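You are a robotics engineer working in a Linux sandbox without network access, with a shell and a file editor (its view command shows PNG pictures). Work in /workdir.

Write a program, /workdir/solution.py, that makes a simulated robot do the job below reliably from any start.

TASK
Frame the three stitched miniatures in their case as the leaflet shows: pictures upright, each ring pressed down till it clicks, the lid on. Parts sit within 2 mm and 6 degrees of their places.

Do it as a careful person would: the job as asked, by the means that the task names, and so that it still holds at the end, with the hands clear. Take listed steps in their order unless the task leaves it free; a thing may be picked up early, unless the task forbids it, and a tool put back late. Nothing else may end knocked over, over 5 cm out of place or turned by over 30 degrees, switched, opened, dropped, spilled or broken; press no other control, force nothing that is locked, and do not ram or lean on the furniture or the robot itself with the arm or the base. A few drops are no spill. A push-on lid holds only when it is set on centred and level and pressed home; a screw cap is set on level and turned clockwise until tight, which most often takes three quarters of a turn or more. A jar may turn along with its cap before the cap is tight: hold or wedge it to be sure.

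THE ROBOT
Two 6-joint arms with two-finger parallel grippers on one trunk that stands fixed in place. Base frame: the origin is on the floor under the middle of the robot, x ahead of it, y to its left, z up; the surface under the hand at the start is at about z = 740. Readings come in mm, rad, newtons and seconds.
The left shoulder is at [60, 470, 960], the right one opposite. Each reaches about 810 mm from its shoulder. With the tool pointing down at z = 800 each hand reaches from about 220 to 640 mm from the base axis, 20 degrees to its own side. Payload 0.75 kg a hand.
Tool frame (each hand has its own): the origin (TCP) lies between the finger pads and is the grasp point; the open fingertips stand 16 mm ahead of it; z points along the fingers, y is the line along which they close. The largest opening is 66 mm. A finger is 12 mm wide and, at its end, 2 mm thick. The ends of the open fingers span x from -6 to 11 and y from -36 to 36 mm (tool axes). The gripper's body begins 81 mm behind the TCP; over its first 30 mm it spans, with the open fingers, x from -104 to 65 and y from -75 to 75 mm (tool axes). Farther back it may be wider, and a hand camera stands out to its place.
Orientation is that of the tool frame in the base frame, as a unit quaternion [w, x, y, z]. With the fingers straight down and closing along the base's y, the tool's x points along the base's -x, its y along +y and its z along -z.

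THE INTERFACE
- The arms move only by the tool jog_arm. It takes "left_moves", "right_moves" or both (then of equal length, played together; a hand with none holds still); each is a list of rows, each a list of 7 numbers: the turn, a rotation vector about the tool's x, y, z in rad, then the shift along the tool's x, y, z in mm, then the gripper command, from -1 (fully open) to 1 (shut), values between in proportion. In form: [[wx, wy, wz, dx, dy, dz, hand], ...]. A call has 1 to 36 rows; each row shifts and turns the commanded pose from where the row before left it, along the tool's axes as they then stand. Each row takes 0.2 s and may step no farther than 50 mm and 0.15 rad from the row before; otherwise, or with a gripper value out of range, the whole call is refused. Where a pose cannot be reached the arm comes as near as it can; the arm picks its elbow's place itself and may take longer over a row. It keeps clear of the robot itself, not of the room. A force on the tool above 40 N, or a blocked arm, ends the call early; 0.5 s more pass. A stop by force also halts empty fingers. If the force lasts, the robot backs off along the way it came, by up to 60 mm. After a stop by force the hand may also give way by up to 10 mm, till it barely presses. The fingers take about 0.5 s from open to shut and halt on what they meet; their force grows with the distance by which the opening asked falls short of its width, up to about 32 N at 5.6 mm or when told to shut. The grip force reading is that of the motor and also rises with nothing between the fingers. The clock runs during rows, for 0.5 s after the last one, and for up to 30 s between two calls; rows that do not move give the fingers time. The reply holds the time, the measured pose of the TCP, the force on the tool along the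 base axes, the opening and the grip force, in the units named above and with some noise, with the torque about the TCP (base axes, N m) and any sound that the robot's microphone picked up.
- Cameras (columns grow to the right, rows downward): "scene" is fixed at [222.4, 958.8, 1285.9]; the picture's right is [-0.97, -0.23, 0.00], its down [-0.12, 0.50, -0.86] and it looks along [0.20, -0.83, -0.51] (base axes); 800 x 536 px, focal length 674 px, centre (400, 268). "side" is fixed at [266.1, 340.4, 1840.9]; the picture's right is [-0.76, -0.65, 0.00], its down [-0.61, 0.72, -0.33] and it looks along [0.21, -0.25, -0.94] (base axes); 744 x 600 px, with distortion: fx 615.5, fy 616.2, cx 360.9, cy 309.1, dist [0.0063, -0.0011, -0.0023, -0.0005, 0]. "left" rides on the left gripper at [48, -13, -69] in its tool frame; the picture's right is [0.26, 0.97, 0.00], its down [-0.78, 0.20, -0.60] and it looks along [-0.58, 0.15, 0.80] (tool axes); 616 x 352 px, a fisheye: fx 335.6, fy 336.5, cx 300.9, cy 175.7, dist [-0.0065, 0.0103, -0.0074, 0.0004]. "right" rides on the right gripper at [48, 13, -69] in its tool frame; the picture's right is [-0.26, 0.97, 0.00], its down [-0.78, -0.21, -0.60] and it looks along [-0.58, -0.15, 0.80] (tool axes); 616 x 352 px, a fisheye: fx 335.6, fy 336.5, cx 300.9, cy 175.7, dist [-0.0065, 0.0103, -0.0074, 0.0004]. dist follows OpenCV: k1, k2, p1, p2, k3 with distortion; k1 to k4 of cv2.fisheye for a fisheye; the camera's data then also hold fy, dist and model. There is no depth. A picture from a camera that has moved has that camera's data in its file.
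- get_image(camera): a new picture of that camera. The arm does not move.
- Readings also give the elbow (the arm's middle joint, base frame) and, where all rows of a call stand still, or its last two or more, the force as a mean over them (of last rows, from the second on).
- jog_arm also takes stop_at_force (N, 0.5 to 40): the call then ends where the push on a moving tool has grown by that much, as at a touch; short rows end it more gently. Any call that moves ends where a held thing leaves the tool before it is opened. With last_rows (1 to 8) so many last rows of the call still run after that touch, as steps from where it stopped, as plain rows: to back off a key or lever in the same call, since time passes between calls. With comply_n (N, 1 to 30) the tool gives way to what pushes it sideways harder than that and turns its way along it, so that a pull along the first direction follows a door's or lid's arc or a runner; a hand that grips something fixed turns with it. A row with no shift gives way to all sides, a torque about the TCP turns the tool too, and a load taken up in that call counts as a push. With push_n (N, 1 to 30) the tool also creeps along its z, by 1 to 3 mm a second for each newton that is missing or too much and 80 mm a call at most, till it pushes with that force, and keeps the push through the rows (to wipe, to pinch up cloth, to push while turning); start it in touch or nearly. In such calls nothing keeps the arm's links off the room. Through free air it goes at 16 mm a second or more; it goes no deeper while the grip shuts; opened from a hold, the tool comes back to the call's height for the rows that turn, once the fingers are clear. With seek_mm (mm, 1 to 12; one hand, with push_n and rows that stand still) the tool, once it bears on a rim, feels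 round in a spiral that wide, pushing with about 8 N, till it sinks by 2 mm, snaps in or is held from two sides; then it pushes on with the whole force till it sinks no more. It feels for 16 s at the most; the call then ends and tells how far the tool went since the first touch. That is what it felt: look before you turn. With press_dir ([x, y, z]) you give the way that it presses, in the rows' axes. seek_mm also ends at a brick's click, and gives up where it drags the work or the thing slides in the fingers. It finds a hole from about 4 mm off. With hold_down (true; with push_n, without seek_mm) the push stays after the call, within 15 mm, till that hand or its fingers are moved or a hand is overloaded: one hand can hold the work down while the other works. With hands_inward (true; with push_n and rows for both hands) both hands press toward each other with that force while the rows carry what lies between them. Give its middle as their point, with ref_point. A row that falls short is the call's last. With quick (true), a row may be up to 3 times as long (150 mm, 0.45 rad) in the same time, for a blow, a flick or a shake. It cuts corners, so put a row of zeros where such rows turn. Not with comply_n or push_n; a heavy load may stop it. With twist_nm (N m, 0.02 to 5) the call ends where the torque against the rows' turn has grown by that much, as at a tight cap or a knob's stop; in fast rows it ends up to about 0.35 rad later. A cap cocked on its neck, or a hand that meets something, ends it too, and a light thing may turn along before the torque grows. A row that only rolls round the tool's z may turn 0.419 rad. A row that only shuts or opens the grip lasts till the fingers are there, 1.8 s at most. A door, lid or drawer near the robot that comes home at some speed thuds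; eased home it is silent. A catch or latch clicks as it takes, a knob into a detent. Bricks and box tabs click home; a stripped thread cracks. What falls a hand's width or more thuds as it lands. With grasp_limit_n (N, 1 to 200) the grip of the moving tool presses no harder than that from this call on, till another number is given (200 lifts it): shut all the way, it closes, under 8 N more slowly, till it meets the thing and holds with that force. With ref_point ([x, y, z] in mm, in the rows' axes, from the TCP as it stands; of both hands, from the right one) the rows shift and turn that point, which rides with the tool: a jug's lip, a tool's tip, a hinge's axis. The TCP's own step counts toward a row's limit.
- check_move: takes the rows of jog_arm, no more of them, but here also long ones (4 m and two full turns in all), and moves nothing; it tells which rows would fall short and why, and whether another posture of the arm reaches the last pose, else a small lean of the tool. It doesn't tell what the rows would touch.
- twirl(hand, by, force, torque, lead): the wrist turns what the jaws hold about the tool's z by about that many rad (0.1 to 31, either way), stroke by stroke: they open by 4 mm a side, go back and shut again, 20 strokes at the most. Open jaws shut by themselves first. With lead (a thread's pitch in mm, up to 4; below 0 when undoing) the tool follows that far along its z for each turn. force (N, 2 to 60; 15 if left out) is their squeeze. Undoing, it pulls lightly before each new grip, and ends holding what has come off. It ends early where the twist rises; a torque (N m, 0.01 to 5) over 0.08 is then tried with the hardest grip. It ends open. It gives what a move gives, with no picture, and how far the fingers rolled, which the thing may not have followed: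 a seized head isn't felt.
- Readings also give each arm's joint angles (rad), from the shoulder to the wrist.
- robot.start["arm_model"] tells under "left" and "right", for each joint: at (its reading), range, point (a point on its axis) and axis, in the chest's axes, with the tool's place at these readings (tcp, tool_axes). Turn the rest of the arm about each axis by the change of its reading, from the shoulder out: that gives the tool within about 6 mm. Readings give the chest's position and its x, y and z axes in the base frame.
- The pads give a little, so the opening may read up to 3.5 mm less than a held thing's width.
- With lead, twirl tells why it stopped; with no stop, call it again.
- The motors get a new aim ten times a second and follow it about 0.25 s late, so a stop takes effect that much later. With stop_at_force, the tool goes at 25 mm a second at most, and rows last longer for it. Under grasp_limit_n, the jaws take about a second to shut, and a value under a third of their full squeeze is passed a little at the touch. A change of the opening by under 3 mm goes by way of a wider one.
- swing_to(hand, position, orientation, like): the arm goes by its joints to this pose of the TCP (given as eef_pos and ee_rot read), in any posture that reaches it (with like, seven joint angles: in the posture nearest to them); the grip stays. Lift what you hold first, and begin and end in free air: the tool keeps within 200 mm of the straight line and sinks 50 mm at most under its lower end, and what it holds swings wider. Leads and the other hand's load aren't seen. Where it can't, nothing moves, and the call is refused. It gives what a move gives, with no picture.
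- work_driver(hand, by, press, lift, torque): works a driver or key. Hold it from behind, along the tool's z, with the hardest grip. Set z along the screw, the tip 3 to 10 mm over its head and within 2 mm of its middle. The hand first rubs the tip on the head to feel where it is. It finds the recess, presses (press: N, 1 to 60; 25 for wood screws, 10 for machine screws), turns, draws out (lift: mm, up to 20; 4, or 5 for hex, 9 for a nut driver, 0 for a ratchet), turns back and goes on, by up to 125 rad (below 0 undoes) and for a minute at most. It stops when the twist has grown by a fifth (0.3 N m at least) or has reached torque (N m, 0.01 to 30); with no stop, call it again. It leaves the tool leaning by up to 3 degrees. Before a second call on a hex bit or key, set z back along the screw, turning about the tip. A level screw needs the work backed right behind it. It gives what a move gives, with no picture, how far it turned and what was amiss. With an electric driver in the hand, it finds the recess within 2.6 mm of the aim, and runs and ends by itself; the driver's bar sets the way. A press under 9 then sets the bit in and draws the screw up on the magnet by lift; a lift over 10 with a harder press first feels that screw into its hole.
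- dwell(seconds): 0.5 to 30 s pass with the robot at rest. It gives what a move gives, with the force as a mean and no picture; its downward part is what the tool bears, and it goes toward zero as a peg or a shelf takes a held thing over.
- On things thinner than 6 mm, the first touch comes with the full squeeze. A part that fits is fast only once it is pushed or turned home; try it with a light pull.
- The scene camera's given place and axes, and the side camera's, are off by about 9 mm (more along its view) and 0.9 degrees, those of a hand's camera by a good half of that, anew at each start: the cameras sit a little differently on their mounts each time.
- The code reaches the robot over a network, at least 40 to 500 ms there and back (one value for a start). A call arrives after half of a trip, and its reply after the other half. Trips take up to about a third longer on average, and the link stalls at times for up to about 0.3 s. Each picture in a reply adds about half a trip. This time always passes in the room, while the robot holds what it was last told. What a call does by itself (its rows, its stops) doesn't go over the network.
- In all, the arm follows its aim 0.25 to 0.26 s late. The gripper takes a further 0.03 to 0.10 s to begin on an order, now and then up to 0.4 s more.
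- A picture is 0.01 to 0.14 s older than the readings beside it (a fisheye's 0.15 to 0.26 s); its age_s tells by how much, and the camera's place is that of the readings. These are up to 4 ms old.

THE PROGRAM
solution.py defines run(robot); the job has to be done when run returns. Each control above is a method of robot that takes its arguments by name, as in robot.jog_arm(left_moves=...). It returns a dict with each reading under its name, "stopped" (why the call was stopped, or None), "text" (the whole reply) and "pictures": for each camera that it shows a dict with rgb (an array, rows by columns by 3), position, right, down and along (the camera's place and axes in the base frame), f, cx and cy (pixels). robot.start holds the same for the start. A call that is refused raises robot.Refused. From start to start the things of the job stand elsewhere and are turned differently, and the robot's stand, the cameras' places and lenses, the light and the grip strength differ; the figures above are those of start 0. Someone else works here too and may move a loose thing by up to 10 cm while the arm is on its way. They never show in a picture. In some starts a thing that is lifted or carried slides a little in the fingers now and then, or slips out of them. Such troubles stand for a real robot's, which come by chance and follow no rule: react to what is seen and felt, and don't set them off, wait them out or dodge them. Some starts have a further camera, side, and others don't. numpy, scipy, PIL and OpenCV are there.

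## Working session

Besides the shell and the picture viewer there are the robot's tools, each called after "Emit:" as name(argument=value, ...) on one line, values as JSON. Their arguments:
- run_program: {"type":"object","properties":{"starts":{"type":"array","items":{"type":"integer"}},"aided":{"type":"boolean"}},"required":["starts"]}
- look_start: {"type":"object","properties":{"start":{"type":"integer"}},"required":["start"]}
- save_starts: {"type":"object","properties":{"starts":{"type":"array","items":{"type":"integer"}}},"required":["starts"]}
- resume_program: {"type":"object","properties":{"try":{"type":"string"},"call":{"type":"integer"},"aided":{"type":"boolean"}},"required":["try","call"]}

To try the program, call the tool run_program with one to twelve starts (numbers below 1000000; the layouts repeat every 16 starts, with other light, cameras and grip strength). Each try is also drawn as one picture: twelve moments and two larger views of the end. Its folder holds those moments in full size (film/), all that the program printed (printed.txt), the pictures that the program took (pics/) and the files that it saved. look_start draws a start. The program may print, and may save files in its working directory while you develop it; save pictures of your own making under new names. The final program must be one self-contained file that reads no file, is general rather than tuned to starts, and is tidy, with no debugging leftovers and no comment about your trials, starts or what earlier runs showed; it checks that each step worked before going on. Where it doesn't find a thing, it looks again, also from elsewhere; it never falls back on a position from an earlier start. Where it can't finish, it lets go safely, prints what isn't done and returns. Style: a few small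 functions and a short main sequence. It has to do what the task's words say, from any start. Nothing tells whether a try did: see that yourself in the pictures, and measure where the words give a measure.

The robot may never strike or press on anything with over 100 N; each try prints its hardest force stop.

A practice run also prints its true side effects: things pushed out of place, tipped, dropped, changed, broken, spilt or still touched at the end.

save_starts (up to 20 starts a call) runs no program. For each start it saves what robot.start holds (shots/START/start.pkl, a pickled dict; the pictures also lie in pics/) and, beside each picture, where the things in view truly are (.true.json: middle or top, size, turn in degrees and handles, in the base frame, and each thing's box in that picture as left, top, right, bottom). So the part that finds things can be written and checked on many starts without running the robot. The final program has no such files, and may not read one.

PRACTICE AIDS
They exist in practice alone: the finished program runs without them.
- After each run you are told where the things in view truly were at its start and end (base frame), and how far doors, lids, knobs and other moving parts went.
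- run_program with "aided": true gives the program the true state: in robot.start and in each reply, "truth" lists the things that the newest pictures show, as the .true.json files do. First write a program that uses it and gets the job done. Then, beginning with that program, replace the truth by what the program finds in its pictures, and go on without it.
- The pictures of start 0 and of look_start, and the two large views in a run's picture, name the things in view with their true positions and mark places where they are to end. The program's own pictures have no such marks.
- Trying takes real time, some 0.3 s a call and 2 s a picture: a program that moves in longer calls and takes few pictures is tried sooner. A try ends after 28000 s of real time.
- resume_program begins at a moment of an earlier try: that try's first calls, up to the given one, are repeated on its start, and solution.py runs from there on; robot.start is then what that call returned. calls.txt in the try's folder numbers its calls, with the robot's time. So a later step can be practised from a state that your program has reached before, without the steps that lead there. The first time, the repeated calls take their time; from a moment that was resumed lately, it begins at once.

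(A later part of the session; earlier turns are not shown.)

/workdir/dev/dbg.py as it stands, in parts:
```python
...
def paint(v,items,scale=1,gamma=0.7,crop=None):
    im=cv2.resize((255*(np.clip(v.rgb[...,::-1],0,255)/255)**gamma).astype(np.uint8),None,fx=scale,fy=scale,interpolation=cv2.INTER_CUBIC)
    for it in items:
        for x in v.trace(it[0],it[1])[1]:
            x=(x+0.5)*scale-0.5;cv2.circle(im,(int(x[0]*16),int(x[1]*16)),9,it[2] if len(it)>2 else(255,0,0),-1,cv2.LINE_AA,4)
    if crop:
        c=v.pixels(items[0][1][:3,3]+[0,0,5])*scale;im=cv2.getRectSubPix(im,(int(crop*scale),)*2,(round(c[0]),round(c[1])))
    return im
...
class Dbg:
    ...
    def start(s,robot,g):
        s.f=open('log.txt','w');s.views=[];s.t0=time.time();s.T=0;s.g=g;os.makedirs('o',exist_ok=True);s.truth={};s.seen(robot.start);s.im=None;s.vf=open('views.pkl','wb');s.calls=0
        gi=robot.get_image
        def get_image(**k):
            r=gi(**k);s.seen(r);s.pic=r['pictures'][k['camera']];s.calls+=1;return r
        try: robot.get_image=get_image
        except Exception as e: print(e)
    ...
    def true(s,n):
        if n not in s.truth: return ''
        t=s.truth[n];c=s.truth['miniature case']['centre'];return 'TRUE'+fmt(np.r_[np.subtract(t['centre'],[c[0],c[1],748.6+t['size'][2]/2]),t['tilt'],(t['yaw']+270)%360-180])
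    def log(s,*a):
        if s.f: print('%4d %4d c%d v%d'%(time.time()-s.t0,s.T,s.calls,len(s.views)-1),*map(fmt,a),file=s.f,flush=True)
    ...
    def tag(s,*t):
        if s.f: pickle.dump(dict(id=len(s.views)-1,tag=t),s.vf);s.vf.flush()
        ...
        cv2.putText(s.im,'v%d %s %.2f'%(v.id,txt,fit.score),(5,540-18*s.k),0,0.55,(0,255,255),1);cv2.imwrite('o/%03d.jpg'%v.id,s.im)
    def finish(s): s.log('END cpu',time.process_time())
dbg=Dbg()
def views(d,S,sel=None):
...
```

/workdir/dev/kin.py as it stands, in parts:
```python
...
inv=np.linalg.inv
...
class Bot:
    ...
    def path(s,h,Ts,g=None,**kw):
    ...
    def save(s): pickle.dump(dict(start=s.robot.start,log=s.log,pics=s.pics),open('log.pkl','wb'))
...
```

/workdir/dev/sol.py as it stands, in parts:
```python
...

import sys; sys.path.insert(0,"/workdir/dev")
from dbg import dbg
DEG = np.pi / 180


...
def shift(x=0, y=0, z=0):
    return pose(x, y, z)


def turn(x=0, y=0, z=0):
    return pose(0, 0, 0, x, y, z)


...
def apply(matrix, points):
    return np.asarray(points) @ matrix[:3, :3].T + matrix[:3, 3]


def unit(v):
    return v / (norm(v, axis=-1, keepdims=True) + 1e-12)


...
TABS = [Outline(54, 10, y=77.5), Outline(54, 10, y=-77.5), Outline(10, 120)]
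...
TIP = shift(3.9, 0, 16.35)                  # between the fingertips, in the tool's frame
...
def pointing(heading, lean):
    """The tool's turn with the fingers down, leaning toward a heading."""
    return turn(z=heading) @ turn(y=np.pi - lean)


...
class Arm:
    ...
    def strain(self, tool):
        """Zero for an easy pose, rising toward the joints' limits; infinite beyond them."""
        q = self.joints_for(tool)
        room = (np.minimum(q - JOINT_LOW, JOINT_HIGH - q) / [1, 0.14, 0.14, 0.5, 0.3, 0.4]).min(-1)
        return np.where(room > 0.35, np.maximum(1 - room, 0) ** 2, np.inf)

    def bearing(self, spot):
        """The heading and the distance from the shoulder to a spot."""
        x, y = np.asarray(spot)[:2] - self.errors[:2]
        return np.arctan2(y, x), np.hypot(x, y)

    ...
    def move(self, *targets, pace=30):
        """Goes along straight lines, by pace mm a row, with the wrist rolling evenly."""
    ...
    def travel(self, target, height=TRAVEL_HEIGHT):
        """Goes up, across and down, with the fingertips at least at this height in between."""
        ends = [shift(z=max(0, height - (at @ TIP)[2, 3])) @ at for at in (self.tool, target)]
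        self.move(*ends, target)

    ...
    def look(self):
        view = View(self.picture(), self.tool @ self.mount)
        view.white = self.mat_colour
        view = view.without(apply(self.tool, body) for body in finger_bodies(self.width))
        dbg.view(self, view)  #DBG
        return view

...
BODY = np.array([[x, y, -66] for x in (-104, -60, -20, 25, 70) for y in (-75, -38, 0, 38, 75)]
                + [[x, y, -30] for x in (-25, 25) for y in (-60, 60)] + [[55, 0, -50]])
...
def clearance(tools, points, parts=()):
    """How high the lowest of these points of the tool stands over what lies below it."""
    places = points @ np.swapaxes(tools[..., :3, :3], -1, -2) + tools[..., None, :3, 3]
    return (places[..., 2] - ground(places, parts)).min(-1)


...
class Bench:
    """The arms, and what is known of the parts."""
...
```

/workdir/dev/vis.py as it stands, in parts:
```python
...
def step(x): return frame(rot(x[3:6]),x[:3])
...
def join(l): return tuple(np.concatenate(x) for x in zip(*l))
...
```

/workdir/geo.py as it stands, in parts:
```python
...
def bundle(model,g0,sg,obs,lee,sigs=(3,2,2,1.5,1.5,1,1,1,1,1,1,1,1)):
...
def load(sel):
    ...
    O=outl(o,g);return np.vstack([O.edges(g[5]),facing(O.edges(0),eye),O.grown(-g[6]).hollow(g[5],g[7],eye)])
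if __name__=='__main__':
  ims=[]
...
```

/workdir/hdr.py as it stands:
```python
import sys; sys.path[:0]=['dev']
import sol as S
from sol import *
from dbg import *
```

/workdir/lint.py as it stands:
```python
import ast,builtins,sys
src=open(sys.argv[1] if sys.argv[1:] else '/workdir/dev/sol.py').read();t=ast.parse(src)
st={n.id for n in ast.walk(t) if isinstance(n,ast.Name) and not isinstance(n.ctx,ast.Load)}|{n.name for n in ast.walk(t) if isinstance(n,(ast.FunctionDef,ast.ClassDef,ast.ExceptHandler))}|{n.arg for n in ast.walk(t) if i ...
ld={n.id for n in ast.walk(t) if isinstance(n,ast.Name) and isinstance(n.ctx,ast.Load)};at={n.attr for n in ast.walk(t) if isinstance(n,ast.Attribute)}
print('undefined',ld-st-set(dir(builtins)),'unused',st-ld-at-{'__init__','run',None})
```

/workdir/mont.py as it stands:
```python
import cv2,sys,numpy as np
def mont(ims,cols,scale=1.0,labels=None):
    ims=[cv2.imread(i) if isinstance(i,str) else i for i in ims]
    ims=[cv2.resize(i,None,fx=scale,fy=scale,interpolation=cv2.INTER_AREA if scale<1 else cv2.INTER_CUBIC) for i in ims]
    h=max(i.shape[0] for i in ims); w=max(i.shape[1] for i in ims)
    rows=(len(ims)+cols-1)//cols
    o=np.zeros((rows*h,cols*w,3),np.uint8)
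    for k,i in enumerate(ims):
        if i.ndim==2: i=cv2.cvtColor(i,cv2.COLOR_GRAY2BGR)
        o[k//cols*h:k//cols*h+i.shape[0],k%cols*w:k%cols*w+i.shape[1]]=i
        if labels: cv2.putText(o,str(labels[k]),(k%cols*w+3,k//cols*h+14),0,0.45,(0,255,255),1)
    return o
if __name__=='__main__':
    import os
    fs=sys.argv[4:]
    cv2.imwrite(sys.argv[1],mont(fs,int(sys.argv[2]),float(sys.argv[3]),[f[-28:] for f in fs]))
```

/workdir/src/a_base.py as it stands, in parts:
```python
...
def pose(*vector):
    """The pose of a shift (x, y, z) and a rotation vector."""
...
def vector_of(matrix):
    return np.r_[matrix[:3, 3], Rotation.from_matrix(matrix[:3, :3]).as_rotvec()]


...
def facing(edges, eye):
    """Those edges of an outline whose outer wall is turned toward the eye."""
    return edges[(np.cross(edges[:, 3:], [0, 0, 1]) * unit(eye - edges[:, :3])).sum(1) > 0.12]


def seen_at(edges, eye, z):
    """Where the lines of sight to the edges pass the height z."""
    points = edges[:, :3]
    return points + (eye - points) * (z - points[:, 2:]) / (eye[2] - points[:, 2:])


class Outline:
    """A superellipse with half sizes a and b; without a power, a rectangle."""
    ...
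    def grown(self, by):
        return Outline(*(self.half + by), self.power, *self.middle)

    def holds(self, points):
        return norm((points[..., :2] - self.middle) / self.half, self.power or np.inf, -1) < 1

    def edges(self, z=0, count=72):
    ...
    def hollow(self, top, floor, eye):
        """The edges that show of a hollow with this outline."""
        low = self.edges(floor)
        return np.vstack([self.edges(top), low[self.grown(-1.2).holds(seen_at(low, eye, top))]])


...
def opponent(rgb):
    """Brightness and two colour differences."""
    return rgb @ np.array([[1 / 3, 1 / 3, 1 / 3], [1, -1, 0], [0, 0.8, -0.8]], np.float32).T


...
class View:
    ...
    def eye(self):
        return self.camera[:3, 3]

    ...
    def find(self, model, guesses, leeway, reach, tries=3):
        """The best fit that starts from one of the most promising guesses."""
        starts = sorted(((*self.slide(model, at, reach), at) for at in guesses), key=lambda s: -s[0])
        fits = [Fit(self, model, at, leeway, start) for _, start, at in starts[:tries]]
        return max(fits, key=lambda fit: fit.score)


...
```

```bash
cd /workdir; d=$(ls -d runs/010*); sed -n '339,$p' $d/log.txt | grep -v "NOTE stops so far: ., the hardest at 40 N$" | grep  "PLAN\|down\|wiggled\|pressed\|released\|NOTE\|SETBACK\|measure" | cut -c1-200 | head -70; cat $d/printed.txt | head -30; sed -n '445,448p' $d/calls.txt | cut -c1-300; grep learn $d/log.txt | tail -n 12 | cut -c1-250
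```

```text
1407 1000 c502 v152 PLAN round ring right 0.00 lean 0.00 [0.0 0.0 21.8 -0.0 0.0 0.0]
1428 1020 c513 v156   measure 0.83 [-5.0 -1.5 44.0 -0.1 0.2 -0.1] case 0.75 [1.8 1.6 -0.1 -0.2 0.3 -0.1] TRUE[-4.0 -3.0 42.4 0.0 98.0]
1437 1027 c517 v157   measure 0.87 [1.0 0.9 35.2 0.1 -0.3 -0.0] case 0.74 [1.8 1.4 -0.2 -0.2 0.3 -0.1] TRUE[2.0 0.0 34.4 0.0 98.0]
1441 1029 c518 v157 down [3.6 2.2 29.9 0.4 0.1 -0.0] [-1.0 -1.1 14.2]
1443 1029 c519 v158   measure 0.91 [0.7 1.0 31.4 2.5 5.5 0.1] case 0.73 [2.0 1.2 -0.8 -0.2 -0.1 -0.1] TRUE[1.0 0.0 29.4 6.0 98.0]
1453 1036 c520 v158 wiggled [2.6 2.3 22.7 -0.1 0.3 0.1] [1.9 1.1 9.2]
1455 1036 c521 v159   measure 0.88 [-0.1 0.8 24.9 -2.5 3.0 0.3] case 0.75 [2.3 1.9 0.6 0.1 -0.3 -0.1] TRUE[1.0 0.0 24.4 4.0 96.0]
1459 1038 c522 v159 pressed 5 [2.6 2.3 22.4 -0.1 0.2 -0.0] [-1.0 1.2 7.0]
1463 1040 c523 v159 NOTE heard: snap stops so far: 2, the hardest at 40 N
1463 1040 c523 v159 pressed 12 [2.2 2.4 19.7 -0.2 0.2 0.1] [-2.2 -1.4 12.4]
1466 1042 c524 v159 pressed 20 [2.4 2.4 18.3 -0.0 0.1 0.1] [-7.7 -4.9 23.2]
1470 1044 c525 v159 pressed 28 [2.7 2.4 18.1 -0.0 0.0 0.1] [-7.7 -6.3 31.6]
1472 1045 c526 v159 NOTE stops so far: 3, the hardest at 40 N stopped in row 1 (right hand): the force on the tool passed its limit at 40 N (the readings are from after the stop); the commanded pose i
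1472 1045 c526 v159 SETBACK stopped in row 1 (right hand): the force on the tool passed its limit at 40 N (the readings are from after the stop); the commanded pose is now the measured one
1481 1052 c530 v160 PLAN round ring right 0.01 lean 0.00 [0.0 0.0 21.8 -0.0 0.0 0.0]
1486 1057 c532 v161 SETBACK it is not where it should be
1494 1064 c536 v162 PLAN round ring right 0.01 lean 0.00 [0.0 0.0 21.8 -0.0 0.0 0.0]
1499 1069 c538 v163 SETBACK it is not where it should be
1506 1076 c542 v164 PLAN square ring right 0.07 lean 0.00 [0.0 -68.0 21.8 -0.0 0.0 0.0]
1530 1096 c555 v169   measure 0.86 [-2.0 -68.6 45.2 0.0 1.1 0.2] case 0.55 [2.2 1.0 -0.6 0.3 -1.0 -0.1] TRUE[-2.0 -70.0 43.4 0.0 90.0]
1542 1105 c560 v170   measure 0.83 [1.5 -67.9 34.2 1.0 -0.9 -0.2] case 0.68 [2.0 1.5 -0.3 -0.2 -0.4 -0.2] TRUE[2.0 -68.0 33.4 2.0 90.0]
1551 1109 c563 v171   measure 0.84 [1.0 -67.0 33.6 -0.0 -0.2 0.0] case 0.68 [1.9 1.4 -0.4 -0.2 -0.3 -0.2] TRUE[1.0 -68.0 32.4 1.0 90.0]
1559 1114 c566 v172   measure 0.84 [0.2 -67.5 34.3 0.1 -0.8 -0.0] case 0.65 [2.1 1.4 -0.4 -0.2 0.0 -0.2] TRUE[1.0 -68.0 33.4 1.0 90.0]
1566 1119 c569 v173   measure 0.84 [1.0 -67.4 33.3 0.2 -0.0 0.1] case 0.65 [2.0 1.6 -0.4 -0.2 -0.2 -0.2] TRUE[1.0 -68.0 32.4 1.0 90.0]
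1569 1121 c570 v173 NOTE heard: snap stops so far: 3, the hardest at 40 N
1569 1121 c570 v173 down [1.8 -66.5 23.5 0.1 0.2 -0.1] [-3.6 -1.2 10.5]
1571 1121 c571 v174   measure 0.79 [0.5 -67.7 23.7 0.1 0.0 -0.2] case 0.71 [1.9 1.6 -0.1 -0.2 -0.3 -0.2] TRUE[1.0 -68.0 23.4 0.0 90.0]
1580 1128 c572 v174 wiggled [2.1 -66.0 23.0 -0.1 0.1 -0.1] [-0.7 -1.2 11.4]
1582 1128 c573 v175   measure 0.79 [0.4 -67.3 23.7 -0.1 -0.1 -0.3] case 0.72 [2.3 1.5 -0.4 -0.3 -0.2 -0.1] TRUE[1.0 -68.0 23.4 0.0 90.0]
1585 1130 c574 v175 pressed 5 [2.0 -66.0 23.0 -0.1 0.2 -0.1] [-0.9 -0.3 5.5]
1589 1132 c575 v175 pressed 12 [2.4 -66.0 22.6 0.0 -0.1 -0.1] [-1.6 -0.6 16.0]
1593 1134 c576 v175 pressed 20 [2.9 -65.9 21.8 0.0 -0.2 -0.1] [-5.9 -4.0 21.2]
1596 1136 c577 v175 pressed 28 [3.2 -65.7 18.7 0.1 -0.5 -0.1] [-12.9 -7.0 28.6]
1598 1137 c578 v175 NOTE stops so far: 4, the hardest at 40 N stopped in row 1 (right hand): the force on the tool passed its limit at 40 N (the readings are from after the stop); the commanded pose i
1598 1137 c578 v175 SETBACK stopped in row 1 (right hand): the force on the tool passed its limit at 40 N (the readings are from after the stop); the commanded pose is now the measured one
1605 1143 c582 v176 PLAN square ring right 0.00 lean 0.00 [0.0 -68.0 21.8 -0.0 0.0 0.0]
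1629 1162 c595 v181   measure 0.67 [-0.8 -70.0 45.8 0.7 -0.3 0.6] case 0.63 [2.6 1.5 -0.6 -0.4 -0.3 -0.5] TRUE[0.0 -71.0 44.4 1.0 90.0]
1639 1168 c599 v182   measure 0.66 [1.2 -67.2 35.3 0.1 -0.3 -0.2] case 0.70 [2.2 1.8 -0.4 -0.2 -0.2 -0.3] TRUE[2.0 -68.0 34.4 1.0 90.0]
1642 1171 c600 v182 down [1.8 -66.5 22.9 -0.3 -0.2 -0.2] [-1.8 -2.0 11.5]
1644 1171 c601 v183   measure 0.82 [0.3 -65.6 23.7 -1.6 -0.0 -0.6] case 0.51 [1.5 -0.2 0.9 0.5 -0.1 0.4] TRUE[1.0 -68.0 23.4 1.0 90.0]
1655 1177 c602 v183 wiggled [2.4 -66.0 22.0 -0.3 -0.3 -0.4] [-1.4 0.5 11.9]
1657 1177 c603 v184   measure 0.82 [0.3 -67.2 23.8 -0.2 0.1 -0.2] case 0.65 [2.2 1.9 -0.5 -0.3 -0.3 -0.2] TRUE[1.0 -68.0 23.4 0.0 90.0]
1661 1180 c604 v184 pressed 5 [2.3 -66.0 22.1 -0.3 -0.3 -0.4] [-1.1 -0.4 5.3]
1665 1182 c605 v184 pressed 12 [2.5 -65.9 21.9 -0.3 -0.5 -0.4] [-3.9 -2.5 16.7]
1669 1184 c606 v184 pressed 20 [2.7 -65.9 21.7 -0.3 -0.6 -0.3] [-9.5 -6.1 21.0]
1673 1186 c607 v184 pressed 28 [3.2 -65.6 19.8 -0.2 -0.7 -0.2] [-13.2 -7.4 31.9]
1680 1192 c610 v184 released
1682 1192 c611 v185   measure 0.85 [0.4 -67.5 23.9 0.0 0.1 0.1] case 0.70 [2.2 2.0 -0.2 -0.3 -0.1 -0.1] TRUE[0.0 -68.0 23.4 0.0 90.0]
1687 1196 c613 v186 PLAN lid right 0.00 lean 0.00 [0.0 0.0 10.5 -0.0 0.0 0.0]
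1762 1269 c651 v191 SETBACK the fingers do not get round it
1773 1279 c655 v192 PLAN lid right 0.00 lean 0.00 [0.0 0.0 10.5 -0.0 0.0 0.0]
1847 1351 c693 v197 SETBACK the fingers do not get round it
1858 1361 c697 v198 PLAN lid right 0.00 lean 0.00 [0.0 0.0 10.5 -0.0 0.0 0.0]
1941 1433 c735 v203 SETBACK the fingers do not get round it
445 899.4 s jog_arm
446 899.7 s get_image
447 905.8 s jog_arm
448 906.1 s get_image
  57   42 c22 v5 learn left 0.71 [-0.5 0.2 0.2 -0.0 -0.1 -0.2] [-444.4 591.3 207.7 -0.8 -6.7 1.2 -5.7 -22.5 -31.3 -0.5 0.2 -0.6 3.9 -2.5 -0.4]
  65   46 c24 v6 learn left 0.72 [0.4 0.2 0.2 -0.1 -0.0 0.0] [-444.0 591.3 208.0 -1.4 -5.9 0.6 -5.8 -22.5 -31.6 -0.3 0.2 -0.7 3.5 -2.6 -0.4]
  71   50 c26 v7 learn left 0.76 [0.1 0.1 0.1 0.0 -0.2 0.1] [-443.7 591.8 208.3 -2.1 -5.2 0.0 -6.3 -22.8 -31.9 -0.4 0.1 -0.6 2.9 -2.1 -0.4]
 104   73 c37 v8 learn right 0.73 [0.9 -133.9 0.5 -2.3 1.4 1.0] [-455.2 -343.5 200.3 -15.6 -12.2 -12.2 5.5 -21.7 2.4 -0.0 0.0 0.0 -0.2 -0.7 0.0]
 109   77 c39 v9 learn right 0.66 [-1.8 0.4 -0.2 0.1 0.1 -0.0] [-450.2 -351.0 206.4 1.4 -1.6 -10.2 2.8 -33.9 19.1 0.0 -0.0 0.0 -0.6 -1.0 0.3]
 115   80 c41 v10 learn right 0.70 [-0.3 0.6 -0.5 0.1 -0.2 0.0] [-449.9 -352.7 209.8 3.8 6.3 -13.1 2.1 -37.1 21.4 0.1 0.1 0.0 -1.4 -1.7 0.3]
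 121   84 c43 v11 learn right 0.79 [-0.1 0.4 0.3 0.1 -0.3 0.2] [-450.4 -351.4 208.3 0.3 1.8 -10.8 3.8 -36.5 18.0 -0.2 0.2 0.0 -0.8 1.1 0.2]
 127   87 c45 v12 learn right 0.78 [0.2 -0.3 0.5 0.1 -0.1 0.1] [-449.9 -350.8 208.0 0.3 1.6 -10.7 3.6 -35.6 18.3 0.2 0.1 -0.2 -1.1 1.2 0.2]
 133   92 c47 v13 learn right 0.66 [-0.0 1.3 0.3 0.4 -0.1 -0.0] [-449.6 -351.9 209.3 1.9 6.4 -13.2 3.8 -34.0 19.5 -0.1 0.4 -0.5 -0.0 -2.9 0.3]
 139   95 c49 v14 learn right 0.79 [-0.1 0.3 -0.1 -0.0 -0.3 0.1] [-449.9 -351.6 209.3 1.1 6.4 -13.0 3.9 -34.3 18.9 -0.3 0.3 -0.6 -0.4 -2.1 0.2]
 144  100 c51 v15 learn right 0.73 [-0.5 0.3 -0.3 -0.0 -0.2 -0.1] [-449.8 -351.2 209.5 0.5 7.6 -13.9 4.0 -33.6 18.1 -0.1 0.2 -0.9 -1.2 -2.5 0.2]
 151  103 c53 v16 learn right 0.78 [0.1 0.2 -0.5 0.1 0.1 -0.1] [-450.0 -351.4 209.4 0.3 7.1 -13.7 4.0 -34.0 17.8 -0.2 0.2 -0.8 -1.0 -1.8 0.2]
```

```bash
cd /workdir; ls shots | head -30; python3 -c "
import json,glob
f=sorted(glob.glob('shots/2/**/*.true.json',recursive=True));print(f)
for t in json.load(open([x for x in f if 'scene' in x][0])): print({k:v for k,v in t.items() if k!='box'})
" | cut -c1-330
```

```text
0
1
10
11
12
13
14
15
16
17
18
19
2
3
4
5
6
7
8
9
['shots/2/pics/000_left.true.json', 'shots/2/pics/000_right.true.json', 'shots/2/pics/000_scene.true.json', 'shots/2/pics/000_side.true.json']Traceback (most recent call last):
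  File "<string>", line 4, in <module>
    for t in json.load(open([x for x in f if 'scene' in x][0])): print({k:v for k,v in t.items() if k!='box'})
                                                                                       ^^^^^^^
AttributeError: 'str' object has no attribute 'items'
```

```bash
cd /workdir; python3 -c "
import json,glob
d=json.load(open('shots/2/pics/000_scene.true.json'));print(d.keys())
for k,v in d.items():
  if isinstance(v,list):
    for t in v: print({k:v for k,v in t.items() if 'box' not in k})
" | cut -c1-300; python3 mont.py v/a.jpg 2 0.8 runs/010_start2/o/{145,181,185,122}.jpg
```

```text
dict_keys(['time_s', 'things'])
{'name': 'oval frame back', 'centre': [591.0, 75.0, 753.0], 'size': [47.0, 57.0, 8.0], 'yaw': 127.0, 'tilt': 0, 'foot_top_z': [749.0, 757.0]}
{'name': 'posy miniature', 'centre': [584.0, -167.0, 755.0], 'size': [37.0, 47.0, 13.0], 'yaw': 16.0, 'tilt': 0, 'foot_top_z': [749.0, 762.0]}
{'name': 'square frame back', 'centre': [382.0, -10.0, 753.0], 'size': [50.0, 50.0, 8.0], 'yaw': -3.0, 'tilt': 0, 'foot_top_z': [749.0, 757.0]}
{'name': 'sampler miniature', 'centre': [405.0, -144.0, 755.0], 'size': [40.0, 40.0, 13.0], 'yaw': 109.0, 'tilt': 0, 'foot_top_z': [749.0, 762.0]}
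{'name': 'round frame back', 'centre': [526.0, 293.0, 749.0], 'size': [53.0, 53.0, 8.0], 'yaw': 43.0, 'tilt': 11, 'foot_top_z': [738.0, 760.0]}
{'name': 'moon miniature', 'centre': [415.0, 155.0, 755.0], 'size': [43.0, 43.0, 13.0], 'yaw': 68.0, 'tilt': 0, 'foot_top_z': [749.0, 762.0]}
{'name': 'case lid', 'centre': [574.0, -409.0, 773.0], 'size': [221.0, 89.0, 49.0], 'yaw': 88.0, 'tilt': 0, 'foot_top_z': [749.0, 798.0]}
{'name': 'oval frame ring', 'centre': [430.0, -523.0, 750.0], 'size': [47.0, 57.0, 8.0], 'yaw': -53.0, 'tilt': 14, 'foot_top_z': [738.0, 762.0]}
{'name': 'square frame ring', 'centre': [369.0, -278.0, 751.0], 'size': [50.0, 50.0, 8.0], 'yaw': 21.0, 'tilt': 16, 'foot_top_z': [739.0, 764.0]}
{'name': 'round frame ring', 'centre': [475.0, -442.0, 753.0], 'size': [53.0, 53.0, 8.0], 'yaw': 9.0, 'tilt': 0, 'foot_top_z': [749.0, 757.0]}
{'name': 'miniature case', 'centre': [500.0, -120.0, 758.0], 'size': [221.0, 89.0, 19.0], 'yaw': -90.0, 'tilt': 0, 'foot_top_z': [749.0, 768.0]}
{'name': 'teal project board', 'centre': [540.0, -120.0, 747.0], 'size': [780.0, 330.0, 14.0], 'yaw': -90.0, 'tilt': 0, 'foot_top_z': [740.0, 754.0]}
```

View /workdir/v/a.jpg

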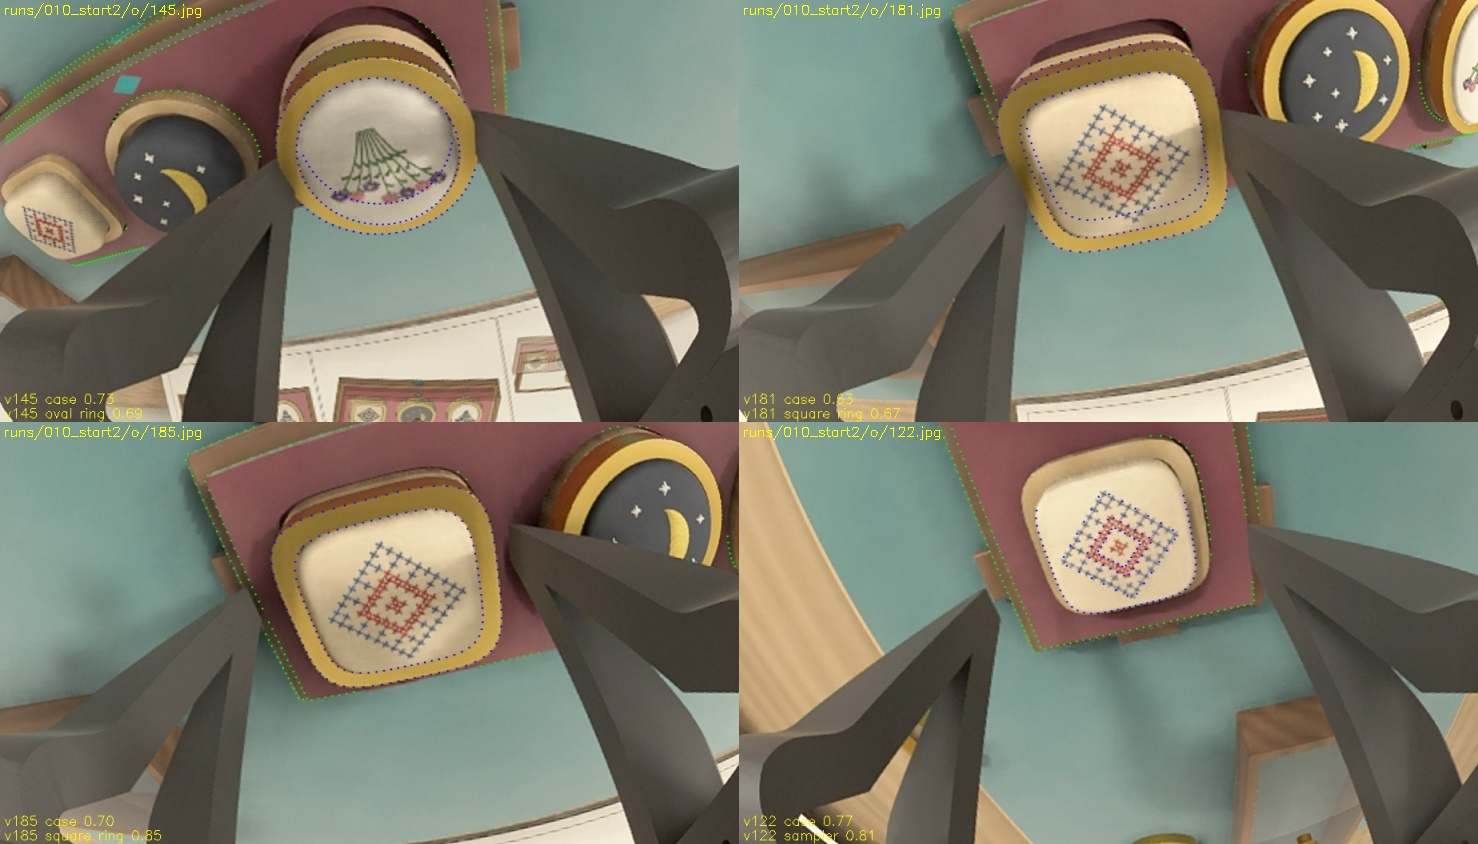

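```bash
cd /workdir; mkdir -p exp; cat > build.py <<'E'
import sys,glob
src=''.join(open(f).read() for f in sorted(glob.glob('/workdir/src/*.py')))
dev=src.replace('\nDEG =','\nimport sys; sys.path.insert(0,"/workdir/dev")\nfrom dbg import dbg\nDEG =',1)
open('/workdir/dev/sol.py','w').write(dev)
a=sys.argv[1:]
if a==['final']: out=''.join(l for l in src.splitlines(True) if '#DBG' not in l)
elif a==['lib']: out=None
else: out=dev+''.join('\n\n'+open(f).read() for f in a)
compile(out or dev,'s','exec')
if out: open('/workdir/solution.py','w').write(out)
import subprocess; subprocess.run(['python3','/workdir/lint.py','/workdir/solution.py' if out else '/workdir/dev/sol.py'])
E
python3 - <<'E'
s=open('/workdir/dev/dbg.py').read()
s=s.replace("    def finish(s)","""    def save(s,bench,name,**extra):
        if not s.f: return
        os.makedirs('ck',exist_ok=True)
        pickle.dump(dict(arms=[{k:v for k,v in a.__dict__.items() if k!='robot'} for a in bench.arms],parts=[{k:v for k,v in p.__dict__.items() if k in('pose','done')} for p in bench.parts],truth=s.truth,extra=extra),open('ck/%d.pkl'%s.calls,'wb'));s.log('CK',name)
    def restore(s,bench,run,call):
        d=pickle.load(open(f'/workdir/runs/{run}/ck/{call}.pkl','rb'))
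        for a,x in zip(bench.arms+bench.parts,d['arms']+d['parts']): a.__dict__.update(x)
        s.truth={**d['truth'],**s.truth};return d['extra']
    def finish(s)""")
open('/workdir/dev/dbg.py','w').write(s)
E
cat > t.py <<'E'
from hdr import *
import re
L=open('runs/010_start2/log.txt').read().split('\n')
arms=[]
vs=list(views('runs/010_start2',S,[7,16,74,122,185]))
for side,v in zip(('left','right'),vs):
    l=[x for x in L if 'learn '+side in x][-1];e=np.array(re.findall(r'\[(.*?)\]',l)[-1].split(),float)/np.r_[1,1,1,[1000]*6,1,1,1,[1000]*3]
    arms.append(dict(errors=e,mount=inv(v.x['tool'])@v.camera,mat_colour=v.white));print(v.x['side'],arms[-1])
os.makedirs('runs/010_start2/ck',exist_ok=True)
pickle.dump(dict(arms=arms,parts=[],truth={},extra={}),open('runs/010_start2/ck/0.pkl','wb'))
E
python3 t.py
cat > exp/views.py <<'E'
def run(robot):
    dbg.start(robot, globals())
    bench = Bench(robot)
    dbg.restore(bench, '010_start2', 0)
    arm = bench.arms[1]
    arm.move(shift(z=15) @ arm.tool)
    for y in (-68, 0, 68):
        for swing, lean, roll in ((0,0,-170),(0,0,-120),(0,0,-60),(-70,15,0),(0,0,0),(0,20,0),(70,15,0),(0,0,60),(0,0,120))[::1 if y else -1]:
            spot = np.array([0, y, 22])
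            tool = pointing(arm.bearing(spot)[0] + swing * DEG, lean * DEG) @ turn(z=roll * DEG)
            for d in range(110, 200, 5):
                t = shift(*spot - apply(tool @ arm.mount, unit(np.array([0, -0.2, 1])) * d)) @ tool
                if (t @ TIP)[2, 3] > 48 + 33 * abs(t[2, 1]) and clearance(t, BODY) > 30: break
            if arm.strain(t) > 1: dbg.log('skip', y, swing, lean, roll); continue
            arm.travel(t, 62)
            arm.look(); dbg.tag('geo', y)
    dbg.finish()
E
python3 build.py exp/views.py
```

```text
left {'errors': array([-443.7 ,  591.8 ,  208.3 ,   -0.  ,   -0.01,    0.  ,   -0.01,   -0.02,   -0.03,   -0.4 ,    0.1 ,   -0.6 ,    0.  ,   -0.  ,   -0.  ]), 'mount': array([[  0.26,  -0.78,  -0.57,  56.16],
       [  0.97,   0.21,   0.15, -11.63],
       [  0.  ,  -0.59,   0.81, -70.87],
       [  0.  ,   0.  ,   0.  ,   1.  ]]), 'mat_colour': array([ 4.66, -0.26,  0.08], dtype=float32)}
right {'errors': array([-450.  , -351.4 ,  209.4 ,    0.  ,    0.01,   -0.01,    0.  ,   -0.03,    0.02,   -0.2 ,    0.2 ,   -0.8 ,   -0.  ,   -0.  ,    0.  ]), 'mount': array([[ -0.26,  -0.77,  -0.58,  49.34],
       [  0.96,  -0.21,  -0.16,   8.29],
       [ -0.  ,  -0.6 ,   0.8 , -69.86],
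       [  0.  ,   0.  ,   0.  ,   1.  ]]), 'mat_colour': array([ 4.93, -0.26,  0.09], dtype=float32)}
undefined set() unused {'tilt_of', 'nearest_home', 'attempt', 'blend'}
```

Emit:
resume_program(try="010_start2", call=226, aided=true)

```text
start 2: the program ran to its end; ended at 561 s after 37 calls; force stops 0; side effects: none; picture: runs/011_start2/film.png
truly, at the start (base frame, mm): oval frame back middle [591.0, 75.0, 753.0], turned 127.0 degrees; posy miniature middle [584.0, -167.0, 755.0], turned 16.0 degrees; square frame back middle [382.0, -10.0, 753.0], turned -3.0 degrees; sampler miniature middle [405.0, -144.0, 755.0], turned 109.0 degrees; round frame back middle [526.0, 293.0, 749.0], turned 43.0 degrees; moon miniature middle [415.0, 155.0, 755.0], turned 68.0 degrees; case lid middle [574.0, -409.0, 773.0], turned 88.0 degrees; oval frame ring middle [430.0, -523.0, 750.0], turned -53.0 degrees; square frame ring middle [369.0, -278.0, 751.0], turned 21.0 degrees; round frame ring middle [475.0, -442.0, 753.0], turned 9.0 degrees; miniature case middle [500.0, -120.0, 758.0], turned -90.0 degrees; teal project board middle [540.0, -120.0, 747.0], turned -90.0 degrees
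truly, at the end (base frame, mm): oval frame back middle [503.0, -51.0, 771.0], turned -90.0 degrees; posy miniature middle [584.0, -167.0, 755.0], turned 16.0 degrees; square frame back middle [501.0, -187.0, 768.0], turned -90.0 degrees; sampler miniature middle [405.0, -144.0, 755.0], turned 109.0 degrees; round frame back middle [503.0, -119.0, 771.0], turned 14.0 degrees; moon miniature middle [415.0, 155.0, 755.0], turned 68.0 degrees; case lid middle [574.0, -409.0, 773.0], turned 88.0 degrees; oval frame ring middle [430.0, -523.0, 750.0], turned -53.0 degrees; square frame ring middle [369.0, -278.0, 751.0], turned 21.0 degrees; round frame ring middle [475.0, -442.0, 753.0], turned 9.0 degrees; miniature case middle [501.0, -119.0, 758.0], turned -90.0 degrees; teal project board middle [540.0, -120.0, 747.0], turned -90.0 degrees; miniature set leaflet middle [820.0, -111.0, 873.0], turned -91.0 degrees
```

Emit:
resume_program(try="010_start2", call=381, aided=true)

```text
start 2: the program ran to its end; ended at 841 s after 37 calls; force stops 0; side effects: none; picture: runs/012_start2/film.png
truly, at the start (base frame, mm): oval frame back middle [591.0, 75.0, 753.0], turned 127.0 degrees; posy miniature middle [584.0, -167.0, 755.0], turned 16.0 degrees; square frame back middle [382.0, -10.0, 753.0], turned -3.0 degrees; sampler miniature middle [405.0, -144.0, 755.0], turned 109.0 degrees; round frame back middle [526.0, 293.0, 749.0], turned 43.0 degrees; moon miniature middle [415.0, 155.0, 755.0], turned 68.0 degrees; case lid middle [574.0, -409.0, 773.0], turned 88.0 degrees; oval frame ring middle [430.0, -523.0, 750.0], turned -53.0 degrees; square frame ring middle [369.0, -278.0, 751.0], turned 21.0 degrees; round frame ring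 middle [475.0, -442.0, 753.0], turned 9.0 degrees; miniature case middle [500.0, -120.0, 758.0], turned -90.0 degrees; teal project board middle [540.0, -120.0, 747.0], turned -90.0 degrees
truly, at the end (base frame, mm): oval frame back middle [503.0, -51.0, 771.0], turned -90.0 degrees; posy miniature middle [424.0, -76.0, 755.0], turned 62.0 degrees; square frame back middle [501.0, -187.0, 768.0], turned -90.0 degrees; sampler miniature middle [405.0, -144.0, 755.0], turned 109.0 degrees; round frame back middle [503.0, -119.0, 771.0], turned 14.0 degrees; moon miniature middle [335.0, 1.0, 746.0], turned 44.0 degrees; case lid middle [574.0, -409.0, 773.0], turned 88.0 degrees; oval frame ring middle [430.0, -523.0, 750.0], turned -53.0 degrees; square frame ring middle [369.0, -278.0, 751.0], turned 21.0 degrees; round frame ring middle [475.0, -442.0, 753.0], turned 9.0 degrees; miniature case middle [501.0, -119.0, 758.0], turned -90.0 degrees; teal project board middle [540.0, -120.0, 747.0], turned -90.0 degrees; miniature set leaflet middle [820.0, -111.0, 873.0], turned -91.0 degrees
```

Emit:
resume_program(try="010_start2", call=611, aided=true)

```text
start 2: the program crashed; ended at 1113 s after 2 calls; force stops 3, the hardest at 40 N; side effects: none; picture: runs/013_start2/film.png
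truly, at the start (base frame, mm): oval frame back middle [591.0, 75.0, 753.0], turned 127.0 degrees; posy miniature middle [584.0, -167.0, 755.0], turned 16.0 degrees; square frame back middle [382.0, -10.0, 753.0], turned -3.0 degrees; sampler miniature middle [405.0, -144.0, 755.0], turned 109.0 degrees; round frame back middle [526.0, 293.0, 749.0], turned 43.0 degrees; moon miniature middle [415.0, 155.0, 755.0], turned 68.0 degrees; case lid middle [574.0, -409.0, 773.0], turned 88.0 degrees; oval frame ring middle [430.0, -523.0, 750.0], turned -53.0 degrees; square frame ring middle [369.0, -278.0, 751.0], turned 21.0 degrees; round frame ring middle [475.0, -442.0, 753.0], turned 9.0 degrees; miniature case middle [500.0, -120.0, 758.0], turned -90.0 degrees; teal project board middle [540.0, -120.0, 747.0], turned -90.0 degrees
truly, at the end (base frame, mm): oval frame back middle [503.0, -51.0, 771.0], turned -90.0 degrees; posy miniature middle [424.0, -76.0, 755.0], turned 62.0 degrees; square frame back middle [501.0, -187.0, 768.0], turned -90.0 degrees; sampler miniature middle [405.0, -144.0, 755.0], turned 109.0 degrees; round frame back middle [503.0, -119.0, 771.0], turned 14.0 degrees; moon miniature middle [335.0, 1.0, 746.0], turned 44.0 degrees; case lid middle [574.0, -409.0, 773.0], turned 88.0 degrees; oval frame ring middle [430.0, -523.0, 750.0], turned -53.0 degrees; square frame ring middle [369.0, -278.0, 751.0], turned 21.0 degrees; round frame ring middle [475.0, -442.0, 753.0], turned 9.0 degrees; miniature case middle [501.0, -119.0, 758.0], turned -90.0 degrees; teal project board middle [540.0, -120.0, 747.0], turned -90.0 degrees
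Traceback (most recent call last):
  File "solution.py", line 1080, in run
    arm.travel(t, 62)
    ~~~~~~~~~~^^^^^^^
  File "solution.py", line 585, in travel
    self.move(*ends, target)
    ~~~~~~~~~^^^^^^^^^^^^^^^
  File "solution.py", line 580, in move
    return self.follow(path)
           ~~~~~~~~~~~^^^^^^
  File "solution.py", line 566, in follow
    return self.send(aims + aims[-1:])
           ~~~~~~~~~^^^^^^^^^^^^^^^^^^
  File "solution.py", line 556, in send
    raise Setback(reply["stopped"] or "a pose was out of reach")
<run_path>.Setback: stopped in row 11 (right hand): the force on the tool passed its limit at 40 N (the readings are from after the stop) (hand on the other arm); the commanded pose is now the measured one
```

```bash
cd /workdir; cat > geo3.py <<'E'
from hdr import *
from geo import bundle
def tr(T,E): return np.c_[apply(T,E[:,:3]),E[:,3:]@T[:3,:3].T]
def hide(E,eye,bodies):
    k=np.ones(len(E),bool)
    for T,O,h in bodies:
        e=apply(inv(T),eye);L=tr(inv(T),E)
        for z in (0,h/2,h): k&=~(O.grown(0.5).holds(seen_at(L,e,z))&(L[:,2]<=z+0.3))
    return E[k]
names='Ba Bb Bt Va Vb Vt gap floor pitch oa ob r s pw H W F'.split()
g0=[44.6,110.5,10.5,38.1,104,18.4,1.05,14.3,68,28.5,23.5,26.5,24.75,4.35,7.5,4.65,4.6]
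def shapes(g): return [(g[9],g[10],2),(g[11],g[11],2),(g[12],g[12],g[13])]
def case(g,eye):
    B,V=Outline(g[0],g[1]),Outline(g[3],g[4]);foot,step=facing(B.edges(0),eye),B.edges(g[2])
    return np.vstack([foot[~np.any([tab.grown(4).holds(foot) for tab in TABS],0)],step[~V.grown(1).holds(seen_at(step,eye,g[5]))],facing(V.edges(g[2]),eye),V.edges(g[5]),
      *[Outline(*s,y=y*g[8]).grown(g[6]).hollow(g[5],g[7],eye) for s,y in zip(shapes(g),(1,0,-1))]])
def model(g,eye,o=None):
    Ts=[pose(*g[17+6*i:23+6*i]) for i in range(3)];Os=[Outline(*s) for s in shapes(g)]
    out=[hide(case(g,eye),eye,[(T,O,g[14]) for T,O in zip(Ts,Os)])]
    for T,O in zip(Ts,Os):
        e=apply(inv(T),eye);E=tr(T,np.vstack([O.edges(g[14]),facing(O.edges(0),e),O.grown(-g[15]).hollow(g[14],g[16],e)]));out.append(E[E[:,2]>g[5]+0.2])
    return np.vstack(out)
if __name__=='__main__':
  for gam in (1,2.2):
    obs=[]
    for v in views('runs/011_start2',S,'geo'):
        f=v.find(case_edges,[np.eye(4)],(4,4,4,1,1,1),12);v.maps=None
        if gam!=1: v.image=opponent(255*(v.rgb/255)**gam*1.5).astype(np.float32);v.faint=0.05
        obs.append(dict(v=v,T=f.pose,T0=f.pose))
    g=np.r_[g0,1,68.2,18.5,0,-.09,0,3,1.2,19.2,0,-.12,0,0.6,-67.1,15.3,0,0,0.007]
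    sg=np.r_[1,1e-3,[1]*15,[2,2,2,.03,.03,.03]*3]
    g=bundle(model,g,sg,obs,(4,4,4,2,2,2));print(dict(zip(names,g.round(2).tolist())));print(g[17:].reshape(3,6)*[1,1,1,57,57,57])
    print(np.array([vector_of(o['T'])*[1,1,1,57,57,57] for o in obs]).mean(0))
  cv2.imwrite('v/a.jpg',mont([paint(o['v'],[(lambda e:model(g,e),o['T'])],1.5) for o in obs[1::5]],2))
E
time python3 geo3.py
```

```text
[ 44.51 110.5   10.78  37.97 103.84  18.95   0.62   6.6   67.8   29.05  24.    27.04  25.06   4.39   7.82   4.74   5.01   1.84  67.97  17.64   0.    -0.09  -0.     2.93   0.24  18.28   0.    -0.12   0.     0.07 -68.11
  15.01  -0.     0.     0.01] [0.02 0.   0.2  0.02 0.03 0.19 0.01 0.47 0.03 0.02 0.03 0.01 0.01 0.02 0.06 0.01 0.06 0.02 0.04 0.2  0.   0.   0.   0.01 0.02 0.2  0.   0.   0.03 0.01 0.02 0.2  0.   0.   0.  ] 0.2509560125636329
[0.83 0.84 0.83 0.8  0.81 0.82 0.85 0.79 0.87 0.78 0.84 0.83 0.76 0.82 0.85 0.8  0.85 0.83]
{'Ba': 44.51, 'Bb': 110.5, 'Bt': 10.78, 'Va': 37.97, 'Vb': 103.84, 'Vt': 18.95, 'gap': 0.62, 'floor': 6.6, 'pitch': 67.8, 'oa': 29.05, 'ob': 24.0, 'r': 27.04, 's': 25.06, 'pw': 4.39, 'H': 7.82, 'W': 4.74, 'F': 5.01}
[[  1.84  67.97  17.64   0.08  -5.28  -0.01]
 [  2.93   0.24  18.28   0.23  -6.98   0.03]
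 [  0.07 -68.11  15.01  -0.07   0.06   0.41]]
[ 0.81  0.56 -0.37 -0.06 -0.12 -0.11]
[ 44.35 110.5   10.99  37.95 103.79  19.04   0.79   8.42  67.77  28.95  23.91  26.93  24.95   4.4    0.     4.58  -3.06   1.18  67.98  25.46  -0.    -0.09   0.     2.05   0.22  26.09   0.    -0.12   0.     0.12 -68.12
  22.92  -0.     0.     0.01] [0.02 0.   0.2  0.02 0.03 0.19 0.01 0.31 0.03 0.02 0.03 0.01 0.01 0.02 0.02 0.01 0.03 0.02 0.03 0.2  0.   0.   0.   0.01 0.02 0.2  0.   0.   0.03 0.01 0.02 0.2  0.   0.   0.  ] 0.27097267974795824
[0.78 0.82 0.83 0.82 0.82 0.82 0.84 0.78 0.88 0.8  0.82 0.85 0.78 0.82 0.84 0.77 0.86 0.82]
{'Ba': 44.35, 'Bb': 110.5, 'Bt': 10.99, 'Va': 37.95, 'Vb': 103.79, 'Vt': 19.04, 'gap': 0.79, 'floor': 8.42, 'pitch': 67.77, 'oa': 28.95, 'ob': 23.91, 'r': 26.93, 's': 24.95, 'pw': 4.4, 'H': 0.0, 'W': 4.58, 'F': -3.06}
[[  1.18  67.98  25.46  -0.09  -5.11   0.09]
 [  2.05   0.22  26.09   0.15  -6.86   0.05]
 [  0.12 -68.12  22.92  -0.11   0.08   0.4 ]]
[ 0.79  0.59 -0.45 -0.04 -0.23 -0.11]
real	1m12.348s
user	1m49.953s
sys	0m0.707s
```

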